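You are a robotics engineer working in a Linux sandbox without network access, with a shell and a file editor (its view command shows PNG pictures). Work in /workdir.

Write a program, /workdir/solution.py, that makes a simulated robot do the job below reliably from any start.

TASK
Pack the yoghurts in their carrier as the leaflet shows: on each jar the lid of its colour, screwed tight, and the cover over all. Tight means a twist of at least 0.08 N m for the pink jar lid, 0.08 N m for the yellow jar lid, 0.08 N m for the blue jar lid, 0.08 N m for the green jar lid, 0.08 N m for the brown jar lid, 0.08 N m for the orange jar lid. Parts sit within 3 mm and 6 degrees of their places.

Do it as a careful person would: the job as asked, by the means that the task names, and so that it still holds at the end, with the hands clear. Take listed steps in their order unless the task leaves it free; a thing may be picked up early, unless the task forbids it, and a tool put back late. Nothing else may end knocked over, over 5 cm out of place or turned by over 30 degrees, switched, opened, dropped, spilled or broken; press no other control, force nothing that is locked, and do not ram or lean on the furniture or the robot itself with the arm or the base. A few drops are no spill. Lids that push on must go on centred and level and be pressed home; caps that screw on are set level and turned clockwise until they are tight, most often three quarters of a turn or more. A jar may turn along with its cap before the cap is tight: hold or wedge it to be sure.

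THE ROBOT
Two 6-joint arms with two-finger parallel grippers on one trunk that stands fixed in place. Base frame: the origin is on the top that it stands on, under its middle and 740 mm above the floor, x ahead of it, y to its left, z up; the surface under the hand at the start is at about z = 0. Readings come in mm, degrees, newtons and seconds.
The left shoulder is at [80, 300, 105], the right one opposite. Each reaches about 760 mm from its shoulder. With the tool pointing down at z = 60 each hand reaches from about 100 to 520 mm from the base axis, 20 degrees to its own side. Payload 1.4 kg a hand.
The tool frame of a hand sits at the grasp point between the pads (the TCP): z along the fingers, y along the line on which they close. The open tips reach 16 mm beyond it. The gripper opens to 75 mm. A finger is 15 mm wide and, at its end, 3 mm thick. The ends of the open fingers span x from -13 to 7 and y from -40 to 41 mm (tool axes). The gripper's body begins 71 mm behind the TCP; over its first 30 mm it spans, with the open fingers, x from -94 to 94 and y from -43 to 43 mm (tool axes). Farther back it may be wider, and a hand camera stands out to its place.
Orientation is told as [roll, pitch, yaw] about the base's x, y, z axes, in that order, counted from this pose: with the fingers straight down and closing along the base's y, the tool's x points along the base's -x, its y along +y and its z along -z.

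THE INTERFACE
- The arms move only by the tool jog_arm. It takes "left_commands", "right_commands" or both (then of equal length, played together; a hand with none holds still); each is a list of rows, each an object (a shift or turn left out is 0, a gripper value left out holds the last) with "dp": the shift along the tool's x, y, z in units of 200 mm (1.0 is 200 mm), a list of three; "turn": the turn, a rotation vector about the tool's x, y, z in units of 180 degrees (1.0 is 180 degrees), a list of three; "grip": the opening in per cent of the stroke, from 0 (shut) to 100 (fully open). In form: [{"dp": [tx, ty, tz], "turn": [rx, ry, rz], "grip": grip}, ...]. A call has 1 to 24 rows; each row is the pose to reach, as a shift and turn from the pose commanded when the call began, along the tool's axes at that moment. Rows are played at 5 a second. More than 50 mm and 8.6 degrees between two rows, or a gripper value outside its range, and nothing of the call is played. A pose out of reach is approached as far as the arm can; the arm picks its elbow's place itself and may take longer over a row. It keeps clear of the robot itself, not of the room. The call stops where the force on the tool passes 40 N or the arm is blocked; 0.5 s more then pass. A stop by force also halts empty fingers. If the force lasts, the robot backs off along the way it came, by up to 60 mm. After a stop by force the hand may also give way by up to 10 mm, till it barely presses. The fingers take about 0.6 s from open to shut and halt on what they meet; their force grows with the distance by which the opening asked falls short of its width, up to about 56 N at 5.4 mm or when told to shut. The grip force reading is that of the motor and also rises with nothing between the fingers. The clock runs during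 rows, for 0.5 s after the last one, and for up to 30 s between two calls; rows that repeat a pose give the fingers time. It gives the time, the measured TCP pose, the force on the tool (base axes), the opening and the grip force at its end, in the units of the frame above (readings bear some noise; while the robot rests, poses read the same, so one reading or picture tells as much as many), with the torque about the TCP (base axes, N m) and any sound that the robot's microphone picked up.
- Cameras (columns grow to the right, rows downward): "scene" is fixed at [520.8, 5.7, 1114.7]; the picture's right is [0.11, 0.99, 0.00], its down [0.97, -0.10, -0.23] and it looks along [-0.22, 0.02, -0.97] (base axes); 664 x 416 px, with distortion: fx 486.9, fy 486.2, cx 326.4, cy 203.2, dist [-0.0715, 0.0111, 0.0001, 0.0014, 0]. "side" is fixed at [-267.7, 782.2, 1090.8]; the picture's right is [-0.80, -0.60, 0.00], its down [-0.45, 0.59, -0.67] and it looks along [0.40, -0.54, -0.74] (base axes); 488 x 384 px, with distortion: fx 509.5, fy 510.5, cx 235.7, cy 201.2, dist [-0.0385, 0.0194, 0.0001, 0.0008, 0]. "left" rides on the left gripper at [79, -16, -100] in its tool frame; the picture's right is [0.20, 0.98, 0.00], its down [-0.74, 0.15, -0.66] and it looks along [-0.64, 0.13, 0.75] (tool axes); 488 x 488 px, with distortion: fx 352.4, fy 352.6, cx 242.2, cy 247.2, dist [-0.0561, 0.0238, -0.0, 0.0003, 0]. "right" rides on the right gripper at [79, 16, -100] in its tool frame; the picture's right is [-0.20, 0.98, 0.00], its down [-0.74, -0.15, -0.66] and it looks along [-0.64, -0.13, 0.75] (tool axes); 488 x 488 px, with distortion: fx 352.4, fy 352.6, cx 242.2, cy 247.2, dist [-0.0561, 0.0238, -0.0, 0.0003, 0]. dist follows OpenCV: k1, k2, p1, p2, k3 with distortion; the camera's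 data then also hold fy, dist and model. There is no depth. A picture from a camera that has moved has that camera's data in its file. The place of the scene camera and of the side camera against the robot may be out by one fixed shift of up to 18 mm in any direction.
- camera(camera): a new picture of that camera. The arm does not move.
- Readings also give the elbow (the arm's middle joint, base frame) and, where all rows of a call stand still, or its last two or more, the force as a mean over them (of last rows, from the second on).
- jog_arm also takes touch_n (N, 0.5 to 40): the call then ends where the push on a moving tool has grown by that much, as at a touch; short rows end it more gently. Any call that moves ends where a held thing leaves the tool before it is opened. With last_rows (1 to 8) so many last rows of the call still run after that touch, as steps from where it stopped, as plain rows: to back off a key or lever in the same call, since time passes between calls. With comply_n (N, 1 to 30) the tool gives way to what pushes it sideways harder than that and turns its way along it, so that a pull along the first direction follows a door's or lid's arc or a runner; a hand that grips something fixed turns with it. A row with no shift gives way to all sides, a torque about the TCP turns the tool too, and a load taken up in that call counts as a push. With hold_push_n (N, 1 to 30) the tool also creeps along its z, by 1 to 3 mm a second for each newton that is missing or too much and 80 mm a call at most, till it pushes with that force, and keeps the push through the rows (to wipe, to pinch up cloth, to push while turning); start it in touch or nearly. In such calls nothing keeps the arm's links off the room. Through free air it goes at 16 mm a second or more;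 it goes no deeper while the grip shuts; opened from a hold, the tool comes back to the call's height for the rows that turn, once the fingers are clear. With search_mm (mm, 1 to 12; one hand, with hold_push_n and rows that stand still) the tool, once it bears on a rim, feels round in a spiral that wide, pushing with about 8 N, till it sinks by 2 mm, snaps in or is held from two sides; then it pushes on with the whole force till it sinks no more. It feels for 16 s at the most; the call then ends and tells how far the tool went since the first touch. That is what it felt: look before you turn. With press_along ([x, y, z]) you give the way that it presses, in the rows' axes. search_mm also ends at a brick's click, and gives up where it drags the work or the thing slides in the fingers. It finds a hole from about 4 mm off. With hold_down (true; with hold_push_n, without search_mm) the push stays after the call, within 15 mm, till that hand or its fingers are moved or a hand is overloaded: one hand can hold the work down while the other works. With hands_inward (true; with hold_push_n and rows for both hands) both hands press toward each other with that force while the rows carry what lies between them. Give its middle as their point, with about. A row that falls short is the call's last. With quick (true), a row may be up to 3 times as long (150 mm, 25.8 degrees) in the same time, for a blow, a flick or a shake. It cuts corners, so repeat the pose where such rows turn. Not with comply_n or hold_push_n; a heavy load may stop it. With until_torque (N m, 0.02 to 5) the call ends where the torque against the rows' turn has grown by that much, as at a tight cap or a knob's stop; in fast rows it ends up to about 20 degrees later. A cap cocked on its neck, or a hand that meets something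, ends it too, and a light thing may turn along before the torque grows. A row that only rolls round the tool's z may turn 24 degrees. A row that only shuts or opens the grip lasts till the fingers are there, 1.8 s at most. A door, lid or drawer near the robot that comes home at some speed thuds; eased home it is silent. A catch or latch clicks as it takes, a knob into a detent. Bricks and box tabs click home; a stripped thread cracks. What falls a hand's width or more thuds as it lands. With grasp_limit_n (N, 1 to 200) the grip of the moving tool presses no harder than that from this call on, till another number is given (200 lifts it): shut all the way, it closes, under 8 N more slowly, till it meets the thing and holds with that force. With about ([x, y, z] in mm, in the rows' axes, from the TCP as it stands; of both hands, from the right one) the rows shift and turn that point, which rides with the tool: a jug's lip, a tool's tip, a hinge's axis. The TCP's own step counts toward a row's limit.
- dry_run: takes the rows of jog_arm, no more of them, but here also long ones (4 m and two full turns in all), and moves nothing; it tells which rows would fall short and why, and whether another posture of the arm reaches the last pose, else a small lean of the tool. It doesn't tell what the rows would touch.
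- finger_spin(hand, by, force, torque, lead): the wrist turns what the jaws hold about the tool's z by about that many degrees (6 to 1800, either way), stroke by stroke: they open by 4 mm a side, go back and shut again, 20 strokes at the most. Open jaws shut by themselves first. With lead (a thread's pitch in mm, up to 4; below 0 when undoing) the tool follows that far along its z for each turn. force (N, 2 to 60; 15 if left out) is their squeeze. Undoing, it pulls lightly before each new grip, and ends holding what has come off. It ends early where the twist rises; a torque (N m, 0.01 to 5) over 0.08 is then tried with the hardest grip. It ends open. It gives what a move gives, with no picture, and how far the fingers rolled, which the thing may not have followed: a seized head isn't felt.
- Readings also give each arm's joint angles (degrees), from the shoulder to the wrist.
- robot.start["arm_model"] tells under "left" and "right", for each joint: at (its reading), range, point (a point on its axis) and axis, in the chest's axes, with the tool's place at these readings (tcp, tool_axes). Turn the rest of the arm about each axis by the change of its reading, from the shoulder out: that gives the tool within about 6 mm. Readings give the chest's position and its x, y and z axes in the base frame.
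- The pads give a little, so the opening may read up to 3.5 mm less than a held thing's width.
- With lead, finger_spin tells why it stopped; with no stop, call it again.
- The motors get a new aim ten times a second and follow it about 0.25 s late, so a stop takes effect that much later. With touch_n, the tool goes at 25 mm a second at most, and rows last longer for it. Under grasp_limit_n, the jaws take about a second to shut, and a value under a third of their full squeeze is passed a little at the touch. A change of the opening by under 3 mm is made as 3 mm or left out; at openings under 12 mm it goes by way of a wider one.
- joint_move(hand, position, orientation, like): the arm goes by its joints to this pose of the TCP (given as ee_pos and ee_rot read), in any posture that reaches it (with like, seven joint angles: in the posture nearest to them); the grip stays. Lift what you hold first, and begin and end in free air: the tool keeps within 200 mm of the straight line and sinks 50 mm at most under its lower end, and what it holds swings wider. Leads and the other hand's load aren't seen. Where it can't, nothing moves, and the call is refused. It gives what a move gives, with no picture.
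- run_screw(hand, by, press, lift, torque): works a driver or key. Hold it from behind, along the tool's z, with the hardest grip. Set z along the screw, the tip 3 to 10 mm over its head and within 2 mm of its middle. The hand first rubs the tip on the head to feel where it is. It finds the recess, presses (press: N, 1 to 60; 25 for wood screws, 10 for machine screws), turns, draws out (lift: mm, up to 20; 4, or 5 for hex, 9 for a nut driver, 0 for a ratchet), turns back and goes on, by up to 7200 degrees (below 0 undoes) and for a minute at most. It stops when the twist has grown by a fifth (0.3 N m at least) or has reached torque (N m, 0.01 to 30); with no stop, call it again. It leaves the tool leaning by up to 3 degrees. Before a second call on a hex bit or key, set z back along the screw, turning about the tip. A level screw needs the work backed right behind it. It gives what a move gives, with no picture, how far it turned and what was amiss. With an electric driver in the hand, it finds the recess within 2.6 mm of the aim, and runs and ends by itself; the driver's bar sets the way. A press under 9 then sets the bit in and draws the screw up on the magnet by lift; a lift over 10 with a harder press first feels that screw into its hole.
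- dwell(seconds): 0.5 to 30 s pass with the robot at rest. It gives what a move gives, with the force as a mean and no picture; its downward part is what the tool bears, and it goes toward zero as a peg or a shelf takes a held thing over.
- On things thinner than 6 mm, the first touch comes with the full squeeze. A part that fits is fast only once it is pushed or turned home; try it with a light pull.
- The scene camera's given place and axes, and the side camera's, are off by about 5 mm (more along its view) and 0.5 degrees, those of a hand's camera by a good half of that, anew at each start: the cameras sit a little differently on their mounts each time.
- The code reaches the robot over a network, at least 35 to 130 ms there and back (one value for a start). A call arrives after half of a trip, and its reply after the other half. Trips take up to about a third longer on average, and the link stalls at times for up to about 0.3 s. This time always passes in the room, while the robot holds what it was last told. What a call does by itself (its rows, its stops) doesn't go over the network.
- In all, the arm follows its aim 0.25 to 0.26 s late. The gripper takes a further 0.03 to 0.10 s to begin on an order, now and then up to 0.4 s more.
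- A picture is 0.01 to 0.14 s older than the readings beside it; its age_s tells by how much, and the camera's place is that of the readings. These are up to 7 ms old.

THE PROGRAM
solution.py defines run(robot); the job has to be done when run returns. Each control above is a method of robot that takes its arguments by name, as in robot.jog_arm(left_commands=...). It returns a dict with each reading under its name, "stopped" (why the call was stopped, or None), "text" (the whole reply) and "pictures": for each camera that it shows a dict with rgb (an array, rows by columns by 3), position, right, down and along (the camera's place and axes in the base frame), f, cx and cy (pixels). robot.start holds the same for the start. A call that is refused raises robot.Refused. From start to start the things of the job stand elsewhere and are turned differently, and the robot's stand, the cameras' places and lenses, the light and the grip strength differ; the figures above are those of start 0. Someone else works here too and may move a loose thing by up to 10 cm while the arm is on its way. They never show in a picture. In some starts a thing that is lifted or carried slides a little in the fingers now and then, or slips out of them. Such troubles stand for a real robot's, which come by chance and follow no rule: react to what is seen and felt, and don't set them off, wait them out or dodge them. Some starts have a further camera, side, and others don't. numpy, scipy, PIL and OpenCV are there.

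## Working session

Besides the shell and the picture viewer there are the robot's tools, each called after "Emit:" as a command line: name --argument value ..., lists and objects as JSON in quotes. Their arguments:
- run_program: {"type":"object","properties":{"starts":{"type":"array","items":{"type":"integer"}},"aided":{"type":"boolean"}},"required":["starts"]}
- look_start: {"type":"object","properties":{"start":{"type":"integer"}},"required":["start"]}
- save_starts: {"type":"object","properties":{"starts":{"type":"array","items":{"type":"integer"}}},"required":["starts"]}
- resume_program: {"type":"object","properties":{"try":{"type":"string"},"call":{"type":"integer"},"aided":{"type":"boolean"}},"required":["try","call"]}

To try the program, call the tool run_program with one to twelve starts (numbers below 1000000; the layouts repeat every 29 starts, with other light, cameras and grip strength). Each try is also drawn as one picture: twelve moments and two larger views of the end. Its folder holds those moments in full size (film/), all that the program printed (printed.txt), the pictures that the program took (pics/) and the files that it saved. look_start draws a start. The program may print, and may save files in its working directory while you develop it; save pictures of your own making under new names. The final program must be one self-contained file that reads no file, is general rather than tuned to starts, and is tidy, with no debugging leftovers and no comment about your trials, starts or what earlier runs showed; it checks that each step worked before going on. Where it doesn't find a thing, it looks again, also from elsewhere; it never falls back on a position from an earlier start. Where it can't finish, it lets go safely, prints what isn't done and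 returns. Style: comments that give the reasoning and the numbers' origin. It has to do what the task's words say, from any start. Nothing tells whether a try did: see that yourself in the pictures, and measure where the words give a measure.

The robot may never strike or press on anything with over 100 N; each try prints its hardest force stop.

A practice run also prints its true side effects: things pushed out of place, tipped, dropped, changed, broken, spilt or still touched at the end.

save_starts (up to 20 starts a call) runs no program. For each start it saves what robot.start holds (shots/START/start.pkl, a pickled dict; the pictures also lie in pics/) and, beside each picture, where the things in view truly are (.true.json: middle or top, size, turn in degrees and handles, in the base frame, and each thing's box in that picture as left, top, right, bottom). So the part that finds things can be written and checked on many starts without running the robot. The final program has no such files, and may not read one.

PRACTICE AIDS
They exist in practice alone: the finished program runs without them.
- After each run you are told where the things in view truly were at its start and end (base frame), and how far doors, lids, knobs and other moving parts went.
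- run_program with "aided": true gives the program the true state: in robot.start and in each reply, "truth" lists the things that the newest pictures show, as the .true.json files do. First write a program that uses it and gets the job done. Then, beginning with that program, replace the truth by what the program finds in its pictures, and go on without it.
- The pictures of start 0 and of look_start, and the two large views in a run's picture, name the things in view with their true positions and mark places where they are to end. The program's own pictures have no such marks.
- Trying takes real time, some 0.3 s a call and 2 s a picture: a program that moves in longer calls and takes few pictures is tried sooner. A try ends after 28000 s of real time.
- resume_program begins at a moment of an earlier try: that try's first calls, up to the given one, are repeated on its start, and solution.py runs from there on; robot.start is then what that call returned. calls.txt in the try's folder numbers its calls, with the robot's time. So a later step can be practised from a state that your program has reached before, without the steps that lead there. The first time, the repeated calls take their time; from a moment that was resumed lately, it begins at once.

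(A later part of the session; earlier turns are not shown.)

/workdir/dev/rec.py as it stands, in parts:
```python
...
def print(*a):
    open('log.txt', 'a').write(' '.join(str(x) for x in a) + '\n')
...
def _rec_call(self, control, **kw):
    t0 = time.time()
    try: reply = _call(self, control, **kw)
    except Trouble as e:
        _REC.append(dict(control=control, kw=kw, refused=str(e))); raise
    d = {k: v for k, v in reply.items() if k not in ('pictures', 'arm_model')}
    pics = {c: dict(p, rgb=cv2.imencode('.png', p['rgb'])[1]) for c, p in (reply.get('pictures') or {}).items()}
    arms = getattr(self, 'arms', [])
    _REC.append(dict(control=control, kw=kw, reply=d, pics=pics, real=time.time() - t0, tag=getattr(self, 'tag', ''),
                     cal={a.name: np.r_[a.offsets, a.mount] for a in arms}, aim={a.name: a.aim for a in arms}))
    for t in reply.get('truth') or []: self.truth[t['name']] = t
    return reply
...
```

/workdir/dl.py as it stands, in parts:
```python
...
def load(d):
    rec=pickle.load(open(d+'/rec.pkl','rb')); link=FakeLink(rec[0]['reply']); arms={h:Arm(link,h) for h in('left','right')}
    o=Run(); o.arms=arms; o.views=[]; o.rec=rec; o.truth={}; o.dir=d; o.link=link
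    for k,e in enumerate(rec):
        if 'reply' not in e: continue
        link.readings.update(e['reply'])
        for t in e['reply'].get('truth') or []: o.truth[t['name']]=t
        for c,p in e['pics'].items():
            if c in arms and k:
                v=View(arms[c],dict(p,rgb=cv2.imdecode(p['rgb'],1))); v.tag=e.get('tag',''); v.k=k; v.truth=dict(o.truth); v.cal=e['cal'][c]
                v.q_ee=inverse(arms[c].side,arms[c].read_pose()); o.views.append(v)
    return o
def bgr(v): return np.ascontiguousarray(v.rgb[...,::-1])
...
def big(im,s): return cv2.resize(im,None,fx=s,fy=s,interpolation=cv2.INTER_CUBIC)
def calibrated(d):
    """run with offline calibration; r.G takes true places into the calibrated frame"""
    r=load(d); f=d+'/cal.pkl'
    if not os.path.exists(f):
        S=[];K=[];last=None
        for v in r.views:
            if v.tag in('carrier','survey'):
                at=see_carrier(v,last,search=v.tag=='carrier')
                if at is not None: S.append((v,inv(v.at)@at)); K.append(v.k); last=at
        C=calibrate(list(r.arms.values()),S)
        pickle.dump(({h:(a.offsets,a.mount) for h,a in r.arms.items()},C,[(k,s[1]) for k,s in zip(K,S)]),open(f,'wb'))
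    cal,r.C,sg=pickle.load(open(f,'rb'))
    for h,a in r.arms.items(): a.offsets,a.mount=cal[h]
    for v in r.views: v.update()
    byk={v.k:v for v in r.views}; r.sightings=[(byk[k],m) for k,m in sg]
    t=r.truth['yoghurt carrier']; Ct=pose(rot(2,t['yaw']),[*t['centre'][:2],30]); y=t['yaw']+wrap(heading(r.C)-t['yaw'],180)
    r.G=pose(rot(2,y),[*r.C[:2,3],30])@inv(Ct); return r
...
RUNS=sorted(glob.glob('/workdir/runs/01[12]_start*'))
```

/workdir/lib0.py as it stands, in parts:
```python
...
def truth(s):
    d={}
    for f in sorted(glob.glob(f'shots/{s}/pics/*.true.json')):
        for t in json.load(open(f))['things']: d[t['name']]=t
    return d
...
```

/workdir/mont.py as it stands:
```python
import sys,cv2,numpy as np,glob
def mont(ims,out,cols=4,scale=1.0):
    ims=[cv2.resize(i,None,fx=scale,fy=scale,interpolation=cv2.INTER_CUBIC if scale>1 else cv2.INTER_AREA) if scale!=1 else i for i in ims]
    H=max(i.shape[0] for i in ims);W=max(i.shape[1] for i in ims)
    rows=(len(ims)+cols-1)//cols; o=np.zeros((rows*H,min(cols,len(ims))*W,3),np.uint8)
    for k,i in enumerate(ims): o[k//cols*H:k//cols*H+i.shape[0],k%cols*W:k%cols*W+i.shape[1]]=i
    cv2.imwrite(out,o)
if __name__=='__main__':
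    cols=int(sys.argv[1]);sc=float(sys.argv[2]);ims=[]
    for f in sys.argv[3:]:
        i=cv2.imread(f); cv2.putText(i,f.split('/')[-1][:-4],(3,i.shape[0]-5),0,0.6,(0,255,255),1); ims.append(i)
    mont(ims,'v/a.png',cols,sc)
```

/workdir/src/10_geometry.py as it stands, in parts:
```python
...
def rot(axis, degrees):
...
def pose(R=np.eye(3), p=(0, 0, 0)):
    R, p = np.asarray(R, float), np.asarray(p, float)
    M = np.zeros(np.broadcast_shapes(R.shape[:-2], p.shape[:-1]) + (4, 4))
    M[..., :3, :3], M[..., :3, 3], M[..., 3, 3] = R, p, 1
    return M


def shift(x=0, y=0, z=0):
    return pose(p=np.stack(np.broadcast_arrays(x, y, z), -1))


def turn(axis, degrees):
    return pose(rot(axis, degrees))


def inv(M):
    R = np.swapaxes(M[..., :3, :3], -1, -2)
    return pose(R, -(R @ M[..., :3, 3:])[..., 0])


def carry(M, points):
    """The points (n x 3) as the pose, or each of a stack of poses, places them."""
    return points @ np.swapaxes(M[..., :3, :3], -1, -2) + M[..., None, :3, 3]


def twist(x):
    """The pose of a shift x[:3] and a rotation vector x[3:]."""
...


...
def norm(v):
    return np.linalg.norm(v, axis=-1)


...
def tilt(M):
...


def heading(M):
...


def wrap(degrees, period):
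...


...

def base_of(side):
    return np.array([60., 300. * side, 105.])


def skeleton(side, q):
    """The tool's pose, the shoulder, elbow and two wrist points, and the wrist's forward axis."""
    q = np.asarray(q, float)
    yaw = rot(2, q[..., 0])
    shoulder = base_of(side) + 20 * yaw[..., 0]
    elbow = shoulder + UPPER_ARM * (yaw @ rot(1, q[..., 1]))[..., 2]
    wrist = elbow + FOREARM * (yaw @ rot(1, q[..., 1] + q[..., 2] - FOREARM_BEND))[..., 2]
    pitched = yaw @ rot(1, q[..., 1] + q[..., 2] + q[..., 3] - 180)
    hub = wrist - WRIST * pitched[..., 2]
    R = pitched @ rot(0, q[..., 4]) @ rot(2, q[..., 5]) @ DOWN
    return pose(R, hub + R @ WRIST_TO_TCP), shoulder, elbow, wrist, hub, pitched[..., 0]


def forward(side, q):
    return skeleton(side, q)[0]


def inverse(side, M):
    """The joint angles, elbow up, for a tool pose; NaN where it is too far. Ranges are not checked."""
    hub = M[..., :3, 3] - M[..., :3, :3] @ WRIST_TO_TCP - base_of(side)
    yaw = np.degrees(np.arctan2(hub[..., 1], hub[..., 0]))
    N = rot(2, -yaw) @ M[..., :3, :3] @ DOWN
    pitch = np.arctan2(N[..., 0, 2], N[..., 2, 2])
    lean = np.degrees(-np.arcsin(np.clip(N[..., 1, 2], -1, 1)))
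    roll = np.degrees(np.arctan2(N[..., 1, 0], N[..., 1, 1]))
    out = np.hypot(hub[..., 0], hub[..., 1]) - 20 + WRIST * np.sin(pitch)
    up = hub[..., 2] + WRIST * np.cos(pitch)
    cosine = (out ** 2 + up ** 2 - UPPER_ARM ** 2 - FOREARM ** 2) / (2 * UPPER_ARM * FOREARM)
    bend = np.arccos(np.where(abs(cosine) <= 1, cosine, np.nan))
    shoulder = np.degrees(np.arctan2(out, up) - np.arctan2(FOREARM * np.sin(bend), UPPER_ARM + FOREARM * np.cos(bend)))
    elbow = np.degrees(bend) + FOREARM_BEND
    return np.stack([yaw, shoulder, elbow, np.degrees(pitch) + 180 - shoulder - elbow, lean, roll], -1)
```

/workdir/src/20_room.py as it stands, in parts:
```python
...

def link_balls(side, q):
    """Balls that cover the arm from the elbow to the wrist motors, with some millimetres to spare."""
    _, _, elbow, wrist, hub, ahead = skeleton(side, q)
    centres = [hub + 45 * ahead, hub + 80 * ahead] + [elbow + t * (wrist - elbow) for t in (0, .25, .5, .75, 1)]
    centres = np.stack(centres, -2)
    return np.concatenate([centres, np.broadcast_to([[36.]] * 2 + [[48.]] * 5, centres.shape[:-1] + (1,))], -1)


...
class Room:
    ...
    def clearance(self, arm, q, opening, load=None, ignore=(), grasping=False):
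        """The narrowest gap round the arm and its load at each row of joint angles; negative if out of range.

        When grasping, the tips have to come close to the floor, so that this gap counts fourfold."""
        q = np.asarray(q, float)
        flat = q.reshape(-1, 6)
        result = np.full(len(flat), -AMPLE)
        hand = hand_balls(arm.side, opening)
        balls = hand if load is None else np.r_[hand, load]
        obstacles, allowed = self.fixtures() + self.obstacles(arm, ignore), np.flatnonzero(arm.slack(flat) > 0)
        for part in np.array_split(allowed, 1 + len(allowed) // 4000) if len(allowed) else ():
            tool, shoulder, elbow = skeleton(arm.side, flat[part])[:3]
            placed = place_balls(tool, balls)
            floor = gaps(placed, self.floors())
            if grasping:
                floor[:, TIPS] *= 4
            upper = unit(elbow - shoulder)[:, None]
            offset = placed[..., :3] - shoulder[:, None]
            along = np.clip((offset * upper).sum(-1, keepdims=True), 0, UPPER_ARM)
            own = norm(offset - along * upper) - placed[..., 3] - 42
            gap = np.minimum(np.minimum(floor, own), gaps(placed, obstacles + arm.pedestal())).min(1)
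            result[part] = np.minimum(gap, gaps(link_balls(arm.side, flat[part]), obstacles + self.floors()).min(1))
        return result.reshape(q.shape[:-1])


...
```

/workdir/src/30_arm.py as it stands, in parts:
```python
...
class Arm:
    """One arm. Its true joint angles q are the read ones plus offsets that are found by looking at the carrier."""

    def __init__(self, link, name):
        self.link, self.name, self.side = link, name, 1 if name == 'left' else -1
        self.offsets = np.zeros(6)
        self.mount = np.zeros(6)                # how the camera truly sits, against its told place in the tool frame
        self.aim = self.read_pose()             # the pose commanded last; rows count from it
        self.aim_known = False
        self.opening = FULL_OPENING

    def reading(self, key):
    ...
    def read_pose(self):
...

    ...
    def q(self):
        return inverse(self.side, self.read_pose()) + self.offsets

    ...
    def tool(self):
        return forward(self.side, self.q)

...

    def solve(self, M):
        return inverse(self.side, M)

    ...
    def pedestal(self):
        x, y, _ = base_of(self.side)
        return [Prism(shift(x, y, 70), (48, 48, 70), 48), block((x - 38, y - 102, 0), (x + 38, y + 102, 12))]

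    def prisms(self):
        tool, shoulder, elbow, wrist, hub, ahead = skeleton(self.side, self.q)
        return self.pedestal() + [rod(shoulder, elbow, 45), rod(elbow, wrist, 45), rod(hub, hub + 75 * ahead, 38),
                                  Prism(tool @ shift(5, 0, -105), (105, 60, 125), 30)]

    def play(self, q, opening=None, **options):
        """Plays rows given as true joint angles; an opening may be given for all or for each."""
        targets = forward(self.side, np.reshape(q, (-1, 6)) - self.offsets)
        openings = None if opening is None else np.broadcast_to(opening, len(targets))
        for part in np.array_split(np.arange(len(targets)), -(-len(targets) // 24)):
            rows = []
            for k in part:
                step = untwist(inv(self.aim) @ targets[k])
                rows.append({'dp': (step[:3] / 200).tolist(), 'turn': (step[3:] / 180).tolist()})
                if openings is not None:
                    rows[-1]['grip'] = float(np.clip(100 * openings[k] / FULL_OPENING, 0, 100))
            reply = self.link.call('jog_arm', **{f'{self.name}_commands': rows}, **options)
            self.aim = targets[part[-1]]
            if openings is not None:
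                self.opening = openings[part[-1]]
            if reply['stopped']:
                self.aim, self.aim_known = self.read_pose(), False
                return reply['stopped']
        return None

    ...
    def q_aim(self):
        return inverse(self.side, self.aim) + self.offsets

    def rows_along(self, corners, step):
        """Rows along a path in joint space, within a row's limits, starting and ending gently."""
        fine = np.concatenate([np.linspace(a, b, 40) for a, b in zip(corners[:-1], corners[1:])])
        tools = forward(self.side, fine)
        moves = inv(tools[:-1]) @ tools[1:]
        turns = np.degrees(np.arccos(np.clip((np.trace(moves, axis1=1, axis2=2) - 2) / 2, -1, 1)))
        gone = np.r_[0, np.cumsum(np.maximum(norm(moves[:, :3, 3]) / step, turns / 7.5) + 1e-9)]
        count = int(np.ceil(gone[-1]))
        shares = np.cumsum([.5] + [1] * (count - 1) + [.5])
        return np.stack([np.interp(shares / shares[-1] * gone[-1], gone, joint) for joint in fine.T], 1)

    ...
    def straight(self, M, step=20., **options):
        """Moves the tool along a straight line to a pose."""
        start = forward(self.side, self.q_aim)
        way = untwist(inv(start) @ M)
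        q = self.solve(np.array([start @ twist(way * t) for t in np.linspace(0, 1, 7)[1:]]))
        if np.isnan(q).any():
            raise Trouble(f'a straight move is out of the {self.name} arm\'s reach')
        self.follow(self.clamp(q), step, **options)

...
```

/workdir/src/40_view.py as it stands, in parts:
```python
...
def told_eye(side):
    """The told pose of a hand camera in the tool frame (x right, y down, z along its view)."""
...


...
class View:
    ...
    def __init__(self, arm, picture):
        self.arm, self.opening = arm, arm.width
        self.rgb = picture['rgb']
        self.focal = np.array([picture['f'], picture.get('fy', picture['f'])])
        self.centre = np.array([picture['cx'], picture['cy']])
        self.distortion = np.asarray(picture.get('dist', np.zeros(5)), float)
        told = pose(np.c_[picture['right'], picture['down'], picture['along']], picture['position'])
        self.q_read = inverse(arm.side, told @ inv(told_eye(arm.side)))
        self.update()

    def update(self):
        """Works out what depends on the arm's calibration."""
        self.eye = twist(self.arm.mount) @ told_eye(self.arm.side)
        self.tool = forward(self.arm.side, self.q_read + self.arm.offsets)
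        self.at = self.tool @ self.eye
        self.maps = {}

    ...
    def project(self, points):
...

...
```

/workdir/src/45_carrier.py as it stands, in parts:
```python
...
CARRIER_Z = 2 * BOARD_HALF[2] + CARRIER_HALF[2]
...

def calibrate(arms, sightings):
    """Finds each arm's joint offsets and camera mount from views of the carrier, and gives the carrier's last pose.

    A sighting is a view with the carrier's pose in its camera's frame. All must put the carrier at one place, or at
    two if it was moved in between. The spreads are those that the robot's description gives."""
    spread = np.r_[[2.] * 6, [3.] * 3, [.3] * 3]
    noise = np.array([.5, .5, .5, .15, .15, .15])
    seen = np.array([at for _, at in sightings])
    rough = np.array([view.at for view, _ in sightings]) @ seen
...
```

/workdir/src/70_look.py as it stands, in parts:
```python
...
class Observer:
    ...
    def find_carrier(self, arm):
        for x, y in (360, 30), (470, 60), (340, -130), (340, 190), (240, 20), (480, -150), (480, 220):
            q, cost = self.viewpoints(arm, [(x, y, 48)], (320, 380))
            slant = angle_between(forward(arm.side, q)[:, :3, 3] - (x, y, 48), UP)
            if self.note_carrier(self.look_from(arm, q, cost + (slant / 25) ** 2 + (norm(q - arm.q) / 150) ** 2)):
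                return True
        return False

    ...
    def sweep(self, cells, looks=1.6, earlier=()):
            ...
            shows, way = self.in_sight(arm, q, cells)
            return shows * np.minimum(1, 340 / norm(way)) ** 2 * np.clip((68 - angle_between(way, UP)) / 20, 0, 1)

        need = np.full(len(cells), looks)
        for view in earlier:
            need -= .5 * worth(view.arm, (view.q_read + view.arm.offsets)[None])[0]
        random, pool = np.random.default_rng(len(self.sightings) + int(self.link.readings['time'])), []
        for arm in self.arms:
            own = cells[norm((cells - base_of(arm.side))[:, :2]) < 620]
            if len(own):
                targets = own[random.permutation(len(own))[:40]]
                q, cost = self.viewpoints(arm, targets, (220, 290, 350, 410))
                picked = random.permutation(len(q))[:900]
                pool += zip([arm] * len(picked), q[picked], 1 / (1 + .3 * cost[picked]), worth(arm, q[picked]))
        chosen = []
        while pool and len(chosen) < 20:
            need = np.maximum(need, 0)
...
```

```bash
cd /workdir && python3 - <<'EOF'
import re
def sub(f,pairs):
    s=open(f).read()
    for a,b in pairs:
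        assert a in s,(f,a)
        s=s.replace(a,b)
    open(f,'w').write(s)
sub('src/10_geometry.py',[
('''def base_of(side):
    return np.array([60., 300. * side, 105.])


def skeleton(side, q):''','def skeleton(base, q):'),
('shoulder = base_of(side) + 20','shoulder = base + 20'),
('def forward(side, q):\n    return skeleton(side, q)[0]','def forward(base, q):\n    return skeleton(base, q)[0]'),
('def inverse(side, M):','def inverse(base, M):'),
('WRIST_TO_TCP - base_of(side)','WRIST_TO_TCP - base')])
sub('src/20_room.py',[
('def link_balls(side, q):','def link_balls(base, q):'),
('= skeleton(side, q)','= skeleton(base, q)'),
('skeleton(arm.side,','skeleton(arm.base,'),('link_balls(arm.side,','link_balls(arm.base,')])
sub('src/30_arm.py',[
('''    """One arm. Its true joint angles q are the read ones plus offsets that are found by looking at the carrier."""''',
'''    """One arm. Its true joint angles q are the read ones plus offsets, and its true base lies a little off the told
    one. Both are found by looking at the carrier."""'''),
('''        self.offsets = np.zeros(6)
''','''        self.base = self.told_base = np.array([60., 300. * self.side, 105.])
        self.offsets = np.zeros(6)
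'''),
('''        self.aim_known = False
        self.opening''','''        self.aim_known = False
        self.first_q = self.q
        self.opening'''),
('inverse(self.side, self.read_pose())','inverse(self.told_base, self.read_pose())'),
('return forward(self.side, self.q)','return self.forward(self.q)'),
('''    def solve(self, M):
        return inverse(self.side, M)''','''    def forward(self, q):
        return forward(self.base, q)

    def solve(self, M):
        return inverse(self.base, M)'''),
('x, y, _ = base_of(self.side)','x, y, _ = self.base'),
('skeleton(self.side, self.q)','skeleton(self.base, self.q)'),
('forward(self.side, np.reshape','forward(self.told_base, np.reshape'),
('inverse(self.side, self.aim)','inverse(self.told_base, self.aim)'),
('forward(self.side, fine)','self.forward(fine)'),
('forward(self.side, self.q_aim)','self.forward(self.q_aim)')])
sub('src/40_view.py',[
('inverse(arm.side, told','inverse(arm.told_base, told'),
('forward(self.arm.side, self.q_read','self.arm.forward(self.q_read'),
('base_of(arm.side)','arm.base')])
sub('src/70_look.py',[('skeleton(arm.side,','skeleton(arm.base,'),('forward(arm.side, q)','arm.forward(q)'),('base_of(arm.side)','arm.base')])
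s=open('src/45_carrier.py').read()
i=s.index('def calibrate(')
s=s[:i]+'''def errors_of(arm, z):
    """An arm's joint offsets, camera mount and base for 15 numbers given in standard deviations.

    The spreads were measured: most of the error lies in the wrist, and whatever the offsets are, the tool's place
    reads about right in the posture in which the arm starts."""
    offsets = z[:6] * (.7, .6, .7, 3, 1.5, 2.2)
    mount = z[6:12] * (2.5, 2.5, 2.5, .3, .3, .3)
    moved = forward(arm.told_base, arm.first_q + offsets) - forward(arm.told_base, arm.first_q)
    return offsets, mount, arm.told_base - moved[:3, 3] + (-2.5, -1.5, 0) + 2 * z[12:]


def calibrate(arms, sightings):
    """Finds each arm's errors from views of the carrier, and gives the carrier's last pose.

    A sighting is a view with the carrier's pose in its camera's frame. All must put the carrier at one place, or at
    two if it was moved in between."""
    noise = np.array([.5, .5, .5, .15, .15, .15])
    seen = np.array([at for _, at in sightings])
    rough = np.array([view.at for view, _ in sightings]) @ seen
    halves = np.round((heading(rough) - heading(rough[-1])) / 180)      # the carrier looks the same both ways round
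    seen, rough = seen @ turn(2, 180 * halves), rough @ turn(2, 180 * halves)
    q_read = np.array([view.q_read for view, _ in sightings])
    owner = np.array([arms.index(view.arm) for view, _ in sightings])

    def solve(first_after):
        def places(z):
            return np.array([shift(*rough[k, :2, 3], CARRIER_Z) @ turn(2, heading(rough[k])) @
                             twist(part * [30, 30, .6, .4, .4, 5]) for k, part in ((0, z[30:36]), (-1, z[36:]))])

        def residuals(z):
            miss = inv(places(z))[(np.arange(len(seen)) >= first_after).astype(int)]
            for k, arm in enumerate(arms):
                offsets, mount, base = errors_of(arm, z[15 * k:15 * k + 15])
                own = owner == k
                miss[own] = (miss[own] @ forward(base, q_read[own] + offsets) @ twist(mount) @
                             told_eye(arm.side) @ seen[own])
            turns = Rotation.from_matrix(miss[:, :3, :3]).as_rotvec(degrees=True)
            return np.r_[(np.c_[miss[:, :3, 3], turns] / noise).ravel(), z]

        rough_fit = least_squares(residuals, np.zeros(42), loss='soft_l1', f_scale=3, max_nfev=15)
        fit = least_squares(residuals, rough_fit.x, loss='cauchy', f_scale=3, max_nfev=15)
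        return fit.cost + (15 if first_after else 0), fit.x, places(fit.x)[1]

    best = solve(0)
    if best[0] > 15 + 5 * len(seen):            # noise alone costs about 3 a view
        best = min([best] + [solve(k) for k in range(1, len(seen))], key=lambda fit: fit[0])
    for k, arm in enumerate(arms):
        arm.offsets, arm.mount, arm.base = errors_of(arm, best[1][15 * k:15 * k + 15])
    return best[2]
'''
open('src/45_carrier.py','w').write(s)
sub('dl.py',[("inverse(arms[c].side,","inverse(arms[c].told_base,"),("(a.offsets,a.mount) for h","(a.offsets,a.mount,a.base) for h"),("a.offsets,a.mount=cal[h]","a.offsets,a.mount,a.base=cal[h]")])
sub('dev/rec.py',[("np.r_[a.offsets, a.mount]","np.r_[a.offsets, a.mount, a.base]")])
EOF
grep -n base_of src/*; rm runs/*/cal.pkl; cat > t7.py <<'EOF'
from dl import *
for d in RUNS:
    t0=time.time(); r=calibrated(d); t=r.truth['yoghurt carrier']
    print(d[-8:],len(r.sightings),'carrier err',r.C[:3,3]-t['centre'],'yaw',round(wrap(heading(r.C)-t['yaw'],180),2),'tilt',round(float(tilt(r.C)),2),t['tilt'],[a.base-a.told_base for a in r.arms.values()],round(time.time()-t0))
EOF
python3 t7.py
```

```text
_start15 14 carrier err [ 0.24 -0.9  -0.15] yaw 0.13 tilt 0.58 0 [array([-4.28, -4.37,  1.99]), array([1.32, 3.91, 1.59])] 4
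_start19 15 carrier err [-3.84 -0.48  0.13] yaw -0.38 tilt 0.92 0 [array([-2.51, -1.54,  1.2 ]), array([11.7 , -1.7 ,  3.33])] 4
_start23 14 carrier err [-4.09  1.11  0.14] yaw 0.46 tilt 1.07 0 [array([ 1.65,  3.72, -0.  ]), array([ 4.45, -2.8 ,  3.49])] 4
_start11 13 carrier err [ 0.97 -1.52  0.87] yaw -0.37 tilt 0.91 0 [array([ 7.66, -6.26, -4.  ]), array([10.67, -5.52,  3.7 ])] 11
_start13 13 carrier err [-0.16 -0.4  -0.14] yaw -0.06 tilt 0.55 0 [array([14.59, -3.01, -0.1 ]), array([10.66, -0.28,  3.97])] 6
_start14 13 carrier err [-1.77 -0.05 -0.14] yaw -0.19 tilt 0.5 0 [array([11.15,  0.83,  0.76]), array([11.4 , -2.48,  3.33])] 5
_start17 15 carrier err [-2.48 -1.43  0.64] yaw 0.19 tilt 1.18 1 [array([-1.57, -3.06,  4.11]), array([-0.37, -1.81,  5.46])] 4
_start22 13 carrier err [-0.3  -0.45 -0.15] yaw -0.18 tilt 0.34 0 [array([1.52, 2.62, 0.87]), array([-38.75,   0.65,   3.47])] 6
_start25 13 carrier err [-2.5  -0.23 -0.34] yaw -0.43 tilt 0.67 0 [array([-4.91,  3.93,  4.58]), array([12.48, -0.68,  4.79])] 4
_start27 14 carrier err [-3.02 -0.99  0.02] yaw 0.11 tilt 0.69 0 [array([ 6.53, -0.6 ,  0.06]), array([17.18, -1.91,  2.  ])] 14
2_start9 14 carrier err [-1.5  -1.22 -0.08] yaw 0.22 tilt 0.34 0 [array([ 1.45, -2.09,  7.22]), array([-0.5 , -0.21, -2.21])] 2
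```

```bash
cd /workdir && cat > t6.py <<'EOF'
from dl import *
noise=np.array([.5,.5,.5,.15,.15,.15])
D=[]
for d in RUNS:
    r=calibrated(d); print(d[-8:],r.C[:3,2]*57.3,r.truth['yoghurt carrier'])
    if '17' in d[-3:]: continue
    for h,a in r.arms.items():
        S=[(v,m) for v,m in r.sightings if v.arm is a]
        q=np.array([v.q_read for v,m in S]); seen=np.array([m for v,m in S])
        T=np.array([pose(rot(2,v.truth['yoghurt carrier']['yaw']),v.truth['yoghurt carrier']['centre']) for v,m in S])
        rough=np.array([v.at for v,m in S])@seen
        seen=seen@turn(2,180*np.round((heading(rough)-heading(T))/180))
        ok=norm((rough[:,:3,3]-T[:,:3,3]))<15
        D.append((a,q[ok],seen[ok],T[ok]))
def torques(base,q):
    tool,sh,el,wr,hub,ahead=skeleton(base,q)
    com=carry(tool,np.array([[-30,0,-110.]]))[:,0]
    ax=rot(2,q[:,0])[...,1]; g=np.array([0,0,-1.])
    def tq(p,axis,ms): return sum(m*(np.cross(c-p,g)*axis).sum(-1) for m,c in ms)/1000*9.8
    hand=[(1.,com)]; w=hand+[(.5,hub)]; f=w+[(1.,(el+wr)/2),(.4,wr)]; u=f+[(1.4,(sh+el)/2)]
    return np.stack([0*q[:,0],tq(sh,ax,u),tq(el,ax,f),tq(wr,ax,w),tq(hub,ahead,hand),tq(hub,-tool[:,:3,2],hand)],1)
def res(item,z,g):
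    a,q,seen,T=item; off,mount,base=errors_of(a,z)
    flex=torques(a.told_base,q)*g[:6]; f0=torques(a.told_base,a.first_q[None])[0]*g[:6]*g[12]
    base=base+g[6:9]-(forward(a.told_base,a.first_q+f0)-forward(a.told_base,a.first_q))[:3,3]
    s=seen.copy(); s[:,:3,3]*=1+g[9]/100
    miss=inv(T)@forward(base,q+off+flex)@twist(mount+np.r_[0,0,0,g[10],g[11],0])@told_eye(a.side)@s
    return np.r_[(np.c_[miss[:,:3,3],Rotation.from_matrix(miss[:,:3,:3]).as_rotvec(degrees=True)]/noise).ravel(),z]
def fitall(free):
    n=len(D)
    def G(x): g=np.zeros(13); g[free]=x[15*n:]; return g
    f=lambda x: np.concatenate([res(it,x[15*k:15*k+15],G(x)) for k,it in enumerate(D)])
    x=np.zeros(15*n+len(free)); ends=np.cumsum([0]+[6*len(it[1])+15 for it in D])
    for _ in range(8):
        r0=f(x); J=np.zeros((len(r0),len(x)))
        for j in range(15):
            e=np.zeros(len(x)); e[j:15*n:15]=1e-3; dr=(f(x+e)-r0)/1e-3
            for k in range(n): J[ends[k]:ends[k+1],15*k+j]=dr[ends[k]:ends[k+1]]
        for j in range(len(free)): e=np.zeros(len(x)); e[15*n+j]=1e-3; J[:,15*n+j]=(f(x+e)-r0)/1e-3
        w=1/np.sqrt(1+(r0/3)**2); H=J.T@(J*w[:,None])+1e-6*np.eye(len(x)); x-=np.linalg.solve(H,J.T@(w*r0))
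    r0=f(x); print(free,'cost',(9*(np.sqrt(1+(r0/3)**2)-1)).sum().round(1),'g',G(x)[free],'sd',np.sqrt(np.diag(np.linalg.inv(H)))[15*n:])
    Z=x[:15*n].reshape(n,15); print('   z mean',Z.mean(0),'\n   z sd  ',Z.std(0))
    R=np.concatenate([r0[ends[k]:ends[k+1]-15].reshape(-1,6) for k in range(n)]); print('   res',(R*noise).mean(0),(R*noise).std(0))
fitall([]); fitall([6,7,8]); fitall([6,7,8,9]); fitall([1,2,3,4,5,6,7,8]);fitall([1,2,3,4,5,6,7,8,9,10,11])
EOF
python3 t6.py
```

```text
_start15 [ 0.57  0.1  57.3 ] {'name': 'yoghurt carrier', 'centre': [364.0, 28.0, 30.0], 'size': [236.0, 164.0, 36.0], 'yaw': -90.0, 'tilt': 0, 'foot_top_z': [12.0, 48.0]}
_start19 [ 0.89  0.26 57.29] {'name': 'yoghurt carrier', 'centre': [352.0, 24.0, 30.0], 'size': [236.0, 164.0, 36.0], 'yaw': -91.0, 'tilt': 0, 'foot_top_z': [12.0, 48.0]}
_start23 [ 1.06  0.15 57.29] {'name': 'yoghurt carrier', 'centre': [311.0, 36.0, 30.0], 'size': [236.0, 164.0, 36.0], 'yaw': 0.0, 'tilt': 0, 'foot_top_z': [12.0, 48.0]}
_start11 [ 0.8  -0.43 57.29] {'name': 'yoghurt carrier', 'centre': [362.0, 26.0, 30.0], 'size': [236.0, 164.0, 36.0], 'yaw': -90.0, 'tilt': 0, 'foot_top_z': [12.0, 48.0]}
_start13 [ 0.52 -0.19 57.3 ] {'name': 'yoghurt carrier', 'centre': [362.0, 26.0, 30.0], 'size': [236.0, 164.0, 36.0], 'yaw': -90.0, 'tilt': 0, 'foot_top_z': [12.0, 48.0]}
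_start14 [ 0.5  -0.01 57.3 ] {'name': 'yoghurt carrier', 'centre': [367.0, 50.0, 30.0], 'size': [236.0, 164.0, 36.0], 'yaw': -91.0, 'tilt': 0, 'foot_top_z': [12.0, 48.0]}
_start17 [ 1.18  0.06 57.29] {'name': 'yoghurt carrier', 'centre': [468.0, 102.0, 29.0], 'size': [236.0, 164.0, 36.0], 'yaw': -1.0, 'tilt': 1, 'foot_top_z': [9.0, 48.0]}
_start22 [-0.08  0.34 57.3 ] {'name': 'yoghurt carrier', 'centre': [362.0, -24.0, 30.0], 'size': [236.0, 164.0, 36.0], 'yaw': -90.0, 'tilt': 0, 'foot_top_z': [12.0, 48.0]}
_start25 [ 0.6   0.31 57.3 ] {'name': 'yoghurt carrier', 'centre': [411.0, 42.0, 30.0], 'size': [236.0, 164.0, 36.0], 'yaw': 86.0, 'tilt': 0, 'foot_top_z': [12.0, 48.0]}
_start27 [ 0.68  0.14 57.3 ] {'name': 'yoghurt carrier', 'centre': [389.0, 69.0, 30.0], 'size': [236.0, 164.0, 36.0], 'yaw': 11.0, 'tilt': 0, 'foot_top_z': [12.0, 48.0]}
2_start9 [ 0.33 -0.09 57.3 ] {'name': 'yoghurt carrier', 'centre': [488.0, 96.0, 30.0], 'size': [236.0, 164.0, 36.0], 'yaw': -95.0, 'tilt': 0, 'foot_top_z': [12.0, 48.0]}
[] cost 733.0 g [] sd []
   z mean [ 0.33  0.23  0.19  0.46 -0.37 -0.01 -0.12 -0.08  0.2  -0.08  0.16  0.02 -0.15  0.06  0.07] 
   z sd   [0.88 0.61 0.53 0.89 0.88 0.84 0.99 0.88 0.98 0.62 0.7  0.2  0.81 0.89 0.68]
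   res [ 0.    0.01  0.04 -0.03  0.02 -0.  ] [0.51 0.56 0.94 0.21 0.19 0.2 ]
[6, 7, 8] cost 732.6 g [-0.38  0.18  0.17] sd [0.5  0.49 0.49]
   z mean [ 0.33  0.23  0.21  0.46 -0.37 -0.01 -0.12 -0.08  0.21 -0.08  0.16  0.01  0.01 -0.01 -0.  ] 
   z sd   [0.89 0.61 0.53 0.89 0.88 0.84 0.99 0.88 0.98 0.62 0.7  0.2  0.81 0.9  0.68]
   res [ 0.    0.    0.04 -0.03  0.02 -0.  ] [0.51 0.56 0.94 0.21 0.19 0.2 ]
[6, 7, 8, 9] cost 732.0 g [-0.38  0.17  0.27  0.1 ] sd [0.5  0.49 0.49 0.09]
   z mean [ 0.33  0.25  0.18  0.46 -0.37 -0.01 -0.08 -0.08  0.16 -0.08  0.16  0.01  0.01 -0.01 -0.  ] 
   z sd   [0.88 0.6  0.51 0.89 0.88 0.84 0.99 0.88 0.99 0.62 0.7  0.2  0.81 0.9  0.66]
   res [ 0.    0.01  0.04 -0.03  0.02 -0.  ] [0.5  0.55 0.94 0.21 0.19 0.2 ]
[1, 2, 3, 4, 5, 6, 7, 8] cost 674.2 g [ 0.04  0.02  0.21  0.48  2.41 -0.01  0.26  3.47] sd [0.   0.02 0.05 0.08 0.41 0.66 0.49 0.74]
   z mean [ 0.37 -0.67  0.22  0.47 -0.37 -0.02 -0.04 -0.08  0.61 -0.02  0.24  0.01  0.01 -0.02 -0.  ] 
   z sd   [0.87 0.57 0.49 0.91 0.88 0.85 1.   0.87 1.   0.61 0.66 0.18 0.78 0.73 0.68]
   res [ 0.    0.01  0.04 -0.04  0.02 -0.  ] [0.49 0.53 0.92 0.2  0.17 0.18]
[1, 2, 3, 4, 5, 6, 7, 8, 9, 10, 11] cost 668.9 g [ 0.04  0.01  0.27  0.5   2.31 -0.02  0.24  3.91  0.31 -0.    0.08] sd [0.   0.02 0.05 0.08 0.41 0.66 0.49 0.76 0.1  0.07 0.07]
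   z mean [ 0.38 -0.63  0.15  0.47 -0.37 -0.03  0.09 -0.09  0.5  -0.    0.01  0.01  0.01 -0.02 -0.  ] 
   z sd   [0.86 0.56 0.44 0.92 0.88 0.84 0.99 0.88 1.03 0.62 0.66 0.19 0.79 0.74 0.61]
   res [ 0.    0.01  0.03 -0.04  0.02 -0.  ] [0.48 0.52 0.91 0.2  0.17 0.18]
```

```bash
cd /workdir && python3 - <<'EOF'
s=open('t6.py').read()
s=s.replace("print(d[-8:],r.C[:3,2]*57.3,r.truth['yoghurt carrier'])","pass")
s=s.replace("flex=torques(a.told_base,q)*g[:6];","tq=torques(a.told_base,q); flex=tq*g[:6]+np.tanh(tq/TAU)*g[13:19]+(q-a.first_q)*g[19:25]/100;")
s=s.replace("g=np.zeros(13)","g=np.zeros(25)")
s=s[:s.index("fitall([]);")]+'''
for TAU in (.01,.05,.2):
    print(TAU); fitall([1,2,3,4,5,6,7,8,16,17,18])
TAU=.03
fitall([1,3,4,5,6,7,8,19,20,21,22,23,24])
fitall([1,4,6,7,8])
fitall([1,6,7,8,16,17,18])
'''
s=s.replace("; print('   z mean',Z.mean(0),'\\n   z sd  ',Z.std(0))","")
open('t6b.py','w').write(s)
EOF
python3 t6b.py
```

```text
0.01
[1, 2, 3, 4, 5, 6, 7, 8, 16, 17, 18] cost 634.4 g [ 0.04  0.01  0.27  1.06 -6.91 -0.65  0.26  3.43 -0.12 -0.11  0.42] sd [0.   0.02 0.05 0.15 1.25 0.68 0.49 0.74 0.04 0.03 0.05]
   res [ 0.    0.01  0.04 -0.04  0.02 -0.  ] [0.49 0.49 0.91 0.19 0.16 0.17]
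0.05
[1, 2, 3, 4, 5, 6, 7, 8, 16, 17, 18] cost 624.8 g [  0.04   0.02   0.27   1.58 -24.02  -0.89   0.23   3.54  -0.19  -0.21   1.73] sd [0.   0.02 0.05 0.2  3.26 0.7  0.49 0.74 0.05 0.04 0.21]
   res [ 0.    0.01  0.04 -0.04  0.02  0.  ] [0.48 0.47 0.89 0.19 0.17 0.17]
0.2
[1, 2, 3, 4, 5, 6, 7, 8, 16, 17, 18] cost 618.1 g [   0.03    0.      0.41    3.09 -263.18   -1.07    0.2     3.16   -0.26   -0.72   54.32] sd [ 0.    0.02  0.06  0.39 32.99  0.69  0.49  0.75  0.05  0.1   6.74]
   res [-0.    0.    0.04 -0.04  0.02  0.  ] [0.46 0.49 0.88 0.19 0.17 0.17]
[1, 3, 4, 5, 6, 7, 8, 19, 20, 21, 22, 23, 24] cost 609.0 g [ 0.02  0.2   0.62 -2.34 -0.03  0.32  1.23 -1.13 -0.21 -0.03 -0.05 -0.1  -0.22] sd [0.01 0.08 0.17 0.64 0.51 0.49 0.94 0.12 0.28 0.12 0.18 0.16 0.03]
   res [-0.    0.    0.03 -0.04  0.02 -0.  ] [0.46 0.51 0.9  0.19 0.16 0.17]
[1, 4, 6, 7, 8] cost 706.0 g [ 0.03  0.37 -0.66  0.2   2.03] sd [0.   0.07 0.5  0.48 0.54]
   res [ 0.    0.    0.04 -0.04  0.02 -0.  ] [0.5  0.55 0.92 0.21 0.17 0.2 ]
[1, 6, 7, 8, 16, 17, 18] cost 681.9 g [ 0.03 -1.05  0.2   1.83 -0.11  0.03  0.17] sd [0.   0.53 0.49 0.54 0.04 0.01 0.02]
   res [ 0.    0.01  0.04 -0.04  0.02  0.  ] [0.5  0.54 0.92 0.22 0.18 0.17]
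```

```bash
cd /workdir && cat > t8.py <<'EOF'
from dl import *
ims=[]
for d in RUNS:
    r=calibrated(d)
    for v in r.views:
        t=v.truth.get(v.tag)
        if t and 'lid' not in v.tag and 'cover' not in v.tag and t['tilt']>80:
            uv=v.project(np.array(t['centre'])); im=cv2.getRectSubPix(bgr(v),(200,200),tuple(map(float,uv)))
            im=big(im,1.25); cv2.putText(im,f"{d[-2:]} {v.tag[:6]} {t['tilt']}",(3,245),0,.45,(0,255,255),1); ims.append(im)
print(len(ims)); mont(ims[:30],'v/a.png',6)
r=calibrated(RUNS[0]); print({k:v for k,v in r.truth.items()})
EOF
python3 t8.py
```

```text
20
{'yoghurt carrier': {'name': 'yoghurt carrier', 'centre': [364.0, 28.0, 30.0], 'size': [236.0, 164.0, 36.0], 'yaw': -90.0, 'tilt': 0, 'foot_top_z': [12.0, 48.0]}, 'pink yoghurt jar': {'name': 'pink yoghurt jar', 'centre': [143.0, 365.0, 25.0], 'size': [50.0, 50.0, 75.0], 'yaw': 26.0, 'tilt': 90, 'foot_top_z': [0.0, 50.0]}, 'yellow yoghurt jar': {'name': 'yellow yoghurt jar', 'centre': [588.0, -82.0, 45.0], 'size': [50.0, 50.0, 75.0], 'yaw': 62.0, 'tilt': 54, 'foot_top_z': [-6.0, 96.0]}, 'blue yoghurt jar': {'name': 'blue yoghurt jar', 'centre': [160.0, 139.0, 38.0], 'size': [50.0, 50.0, 75.0], 'yaw': 50.0, 'tilt': 0, 'foot_top_z': [0.0, 75.0]}, 'green yoghurt jar': {'name': 'green yoghurt jar', 'centre': [517.0, -357.0, 50.0], 'size': [50.0, 50.0, 75.0], 'yaw': -64.0, 'tilt': 0, 'foot_top_z': [12.0, 87.0]}, 'brown yoghurt jar': {'name': 'brown yoghurt jar', 'centre': [170.0, 256.0, 42.0], 'size': [50.0, 50.0, 75.0], 'yaw': 49.0, 'tilt': 12, 'foot_top_z': [-2.0, 86.0]}, 'orange yoghurt jar': {'name': 'orange yoghurt jar', 'centre': [585.0, -213.0, 39.0], 'size': [50.0, 50.0, 75.0], 'yaw': -172.0, 'tilt': 60, 'foot_top_z': [-1.0, 79.0]}, 'carrier cover': {'name': 'carrier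 cover', 'centre': [446.0, 300.0, 56.0], 'size': [232.0, 160.0, 88.0], 'yaw': -90.0, 'tilt': 0, 'foot_top_z': [12.0, 100.0]}, 'pink jar lid': {'name': 'pink jar lid', 'centre': [345.0, -152.0, 20.0], 'size': [48.0, 48.0, 16.0], 'yaw': 4.0, 'tilt': 0, 'foot_top_z': [12.0, 28.0]}, 'yellow jar lid': {'name': 'yellow jar lid', 'centre': [198.0, -219.0, 18.0], 'size': [48.0, 48.0, 16.0], 'yaw': -172.0, 'tilt': 27, 'foot_top_z': [-1.0, 37.0]}, 'blue jar lid': {'name': 'blue jar lid', 'centre': [188.0, 24.0, 15.0], 'size': [48.0, 48.0, 16.0], 'yaw': 122.0, 'tilt': 18, 'foot_top_z': [-3.0, 33.0]}, 'green jar lid': {'name': 'green jar lid', 'centre': [403.0, -255.0, 20.0], 'size': [48.0, 48.0, 16.0], 'yaw': 42.0, 'tilt': 0, 'foot_top_z': [12.0, 28.0]}, 'brown jar lid': {'name': 'brown jar lid', 'centre': [386.0, -368.0, 20.0], 'size': [48.0, 48.0, 16.0], 'yaw': -121.0, 'tilt': 0, 'foot_top_z': [12.0, 28.0]}, 'orange jar lid': {'name': 'orange jar lid', 'centre': [284.0, -358.0, 20.0], 'size': [48.0, 48.0, 16.0], 'yaw': -176.0, 'tilt': 0, 'foot_top_z': [12.0, 28.0]}, 'jar board': {'name': 'jar board', 'centre': [374.0, 28.0, 6.0], 'size': [800.0, 340.0, 12.0], 'yaw': -90.0, 'tilt': 0, 'foot_top_z': [0.0, 12.0]}, 'yoghurt leaflet': {'name': 'yoghurt leaflet', 'centre': [695.0, 249.0, 133.0], 'size': [420.0, 193.0, 265.0], 'yaw': -93.0, 'tilt': 0, 'foot_top_z': [0.0, 265.0]}, 'carton leaflet': {'name': 'carton leaflet', 'centre': [702.0, -192.0, 133.0], 'size': [420.0, 193.0, 265.0], 'yaw': -90.0, 'tilt': 0, 'foot_top_z': [0.0, 265.0]}, 'drying tree leaflet': {'name': 'drying tree leaflet', 'centre': [701.0, 244.0, 523.0], 'size': [420.0, 193.0, 265.0], 'yaw': -90.0, 'tilt': 0, 'foot_top_z': [390.0, 655.0]}, 'fountain leaflet': {'name': 'fountain leaflet', 'centre': [701.0, -192.0,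 523.0], 'size': [420.0, 193.0, 265.0], 'yaw': -90.0, 'tilt': 0, 'foot_top_z': [390.0, 655.0]}, 'apple': {'name': 'apple', 'centre': [-102.0, 754.0, 87.0], 'size': [75.0, 75.0, 66.0], 'yaw': -160.0, 'tilt': 25, 'foot_top_z': [35.0, 140.0]}}
```

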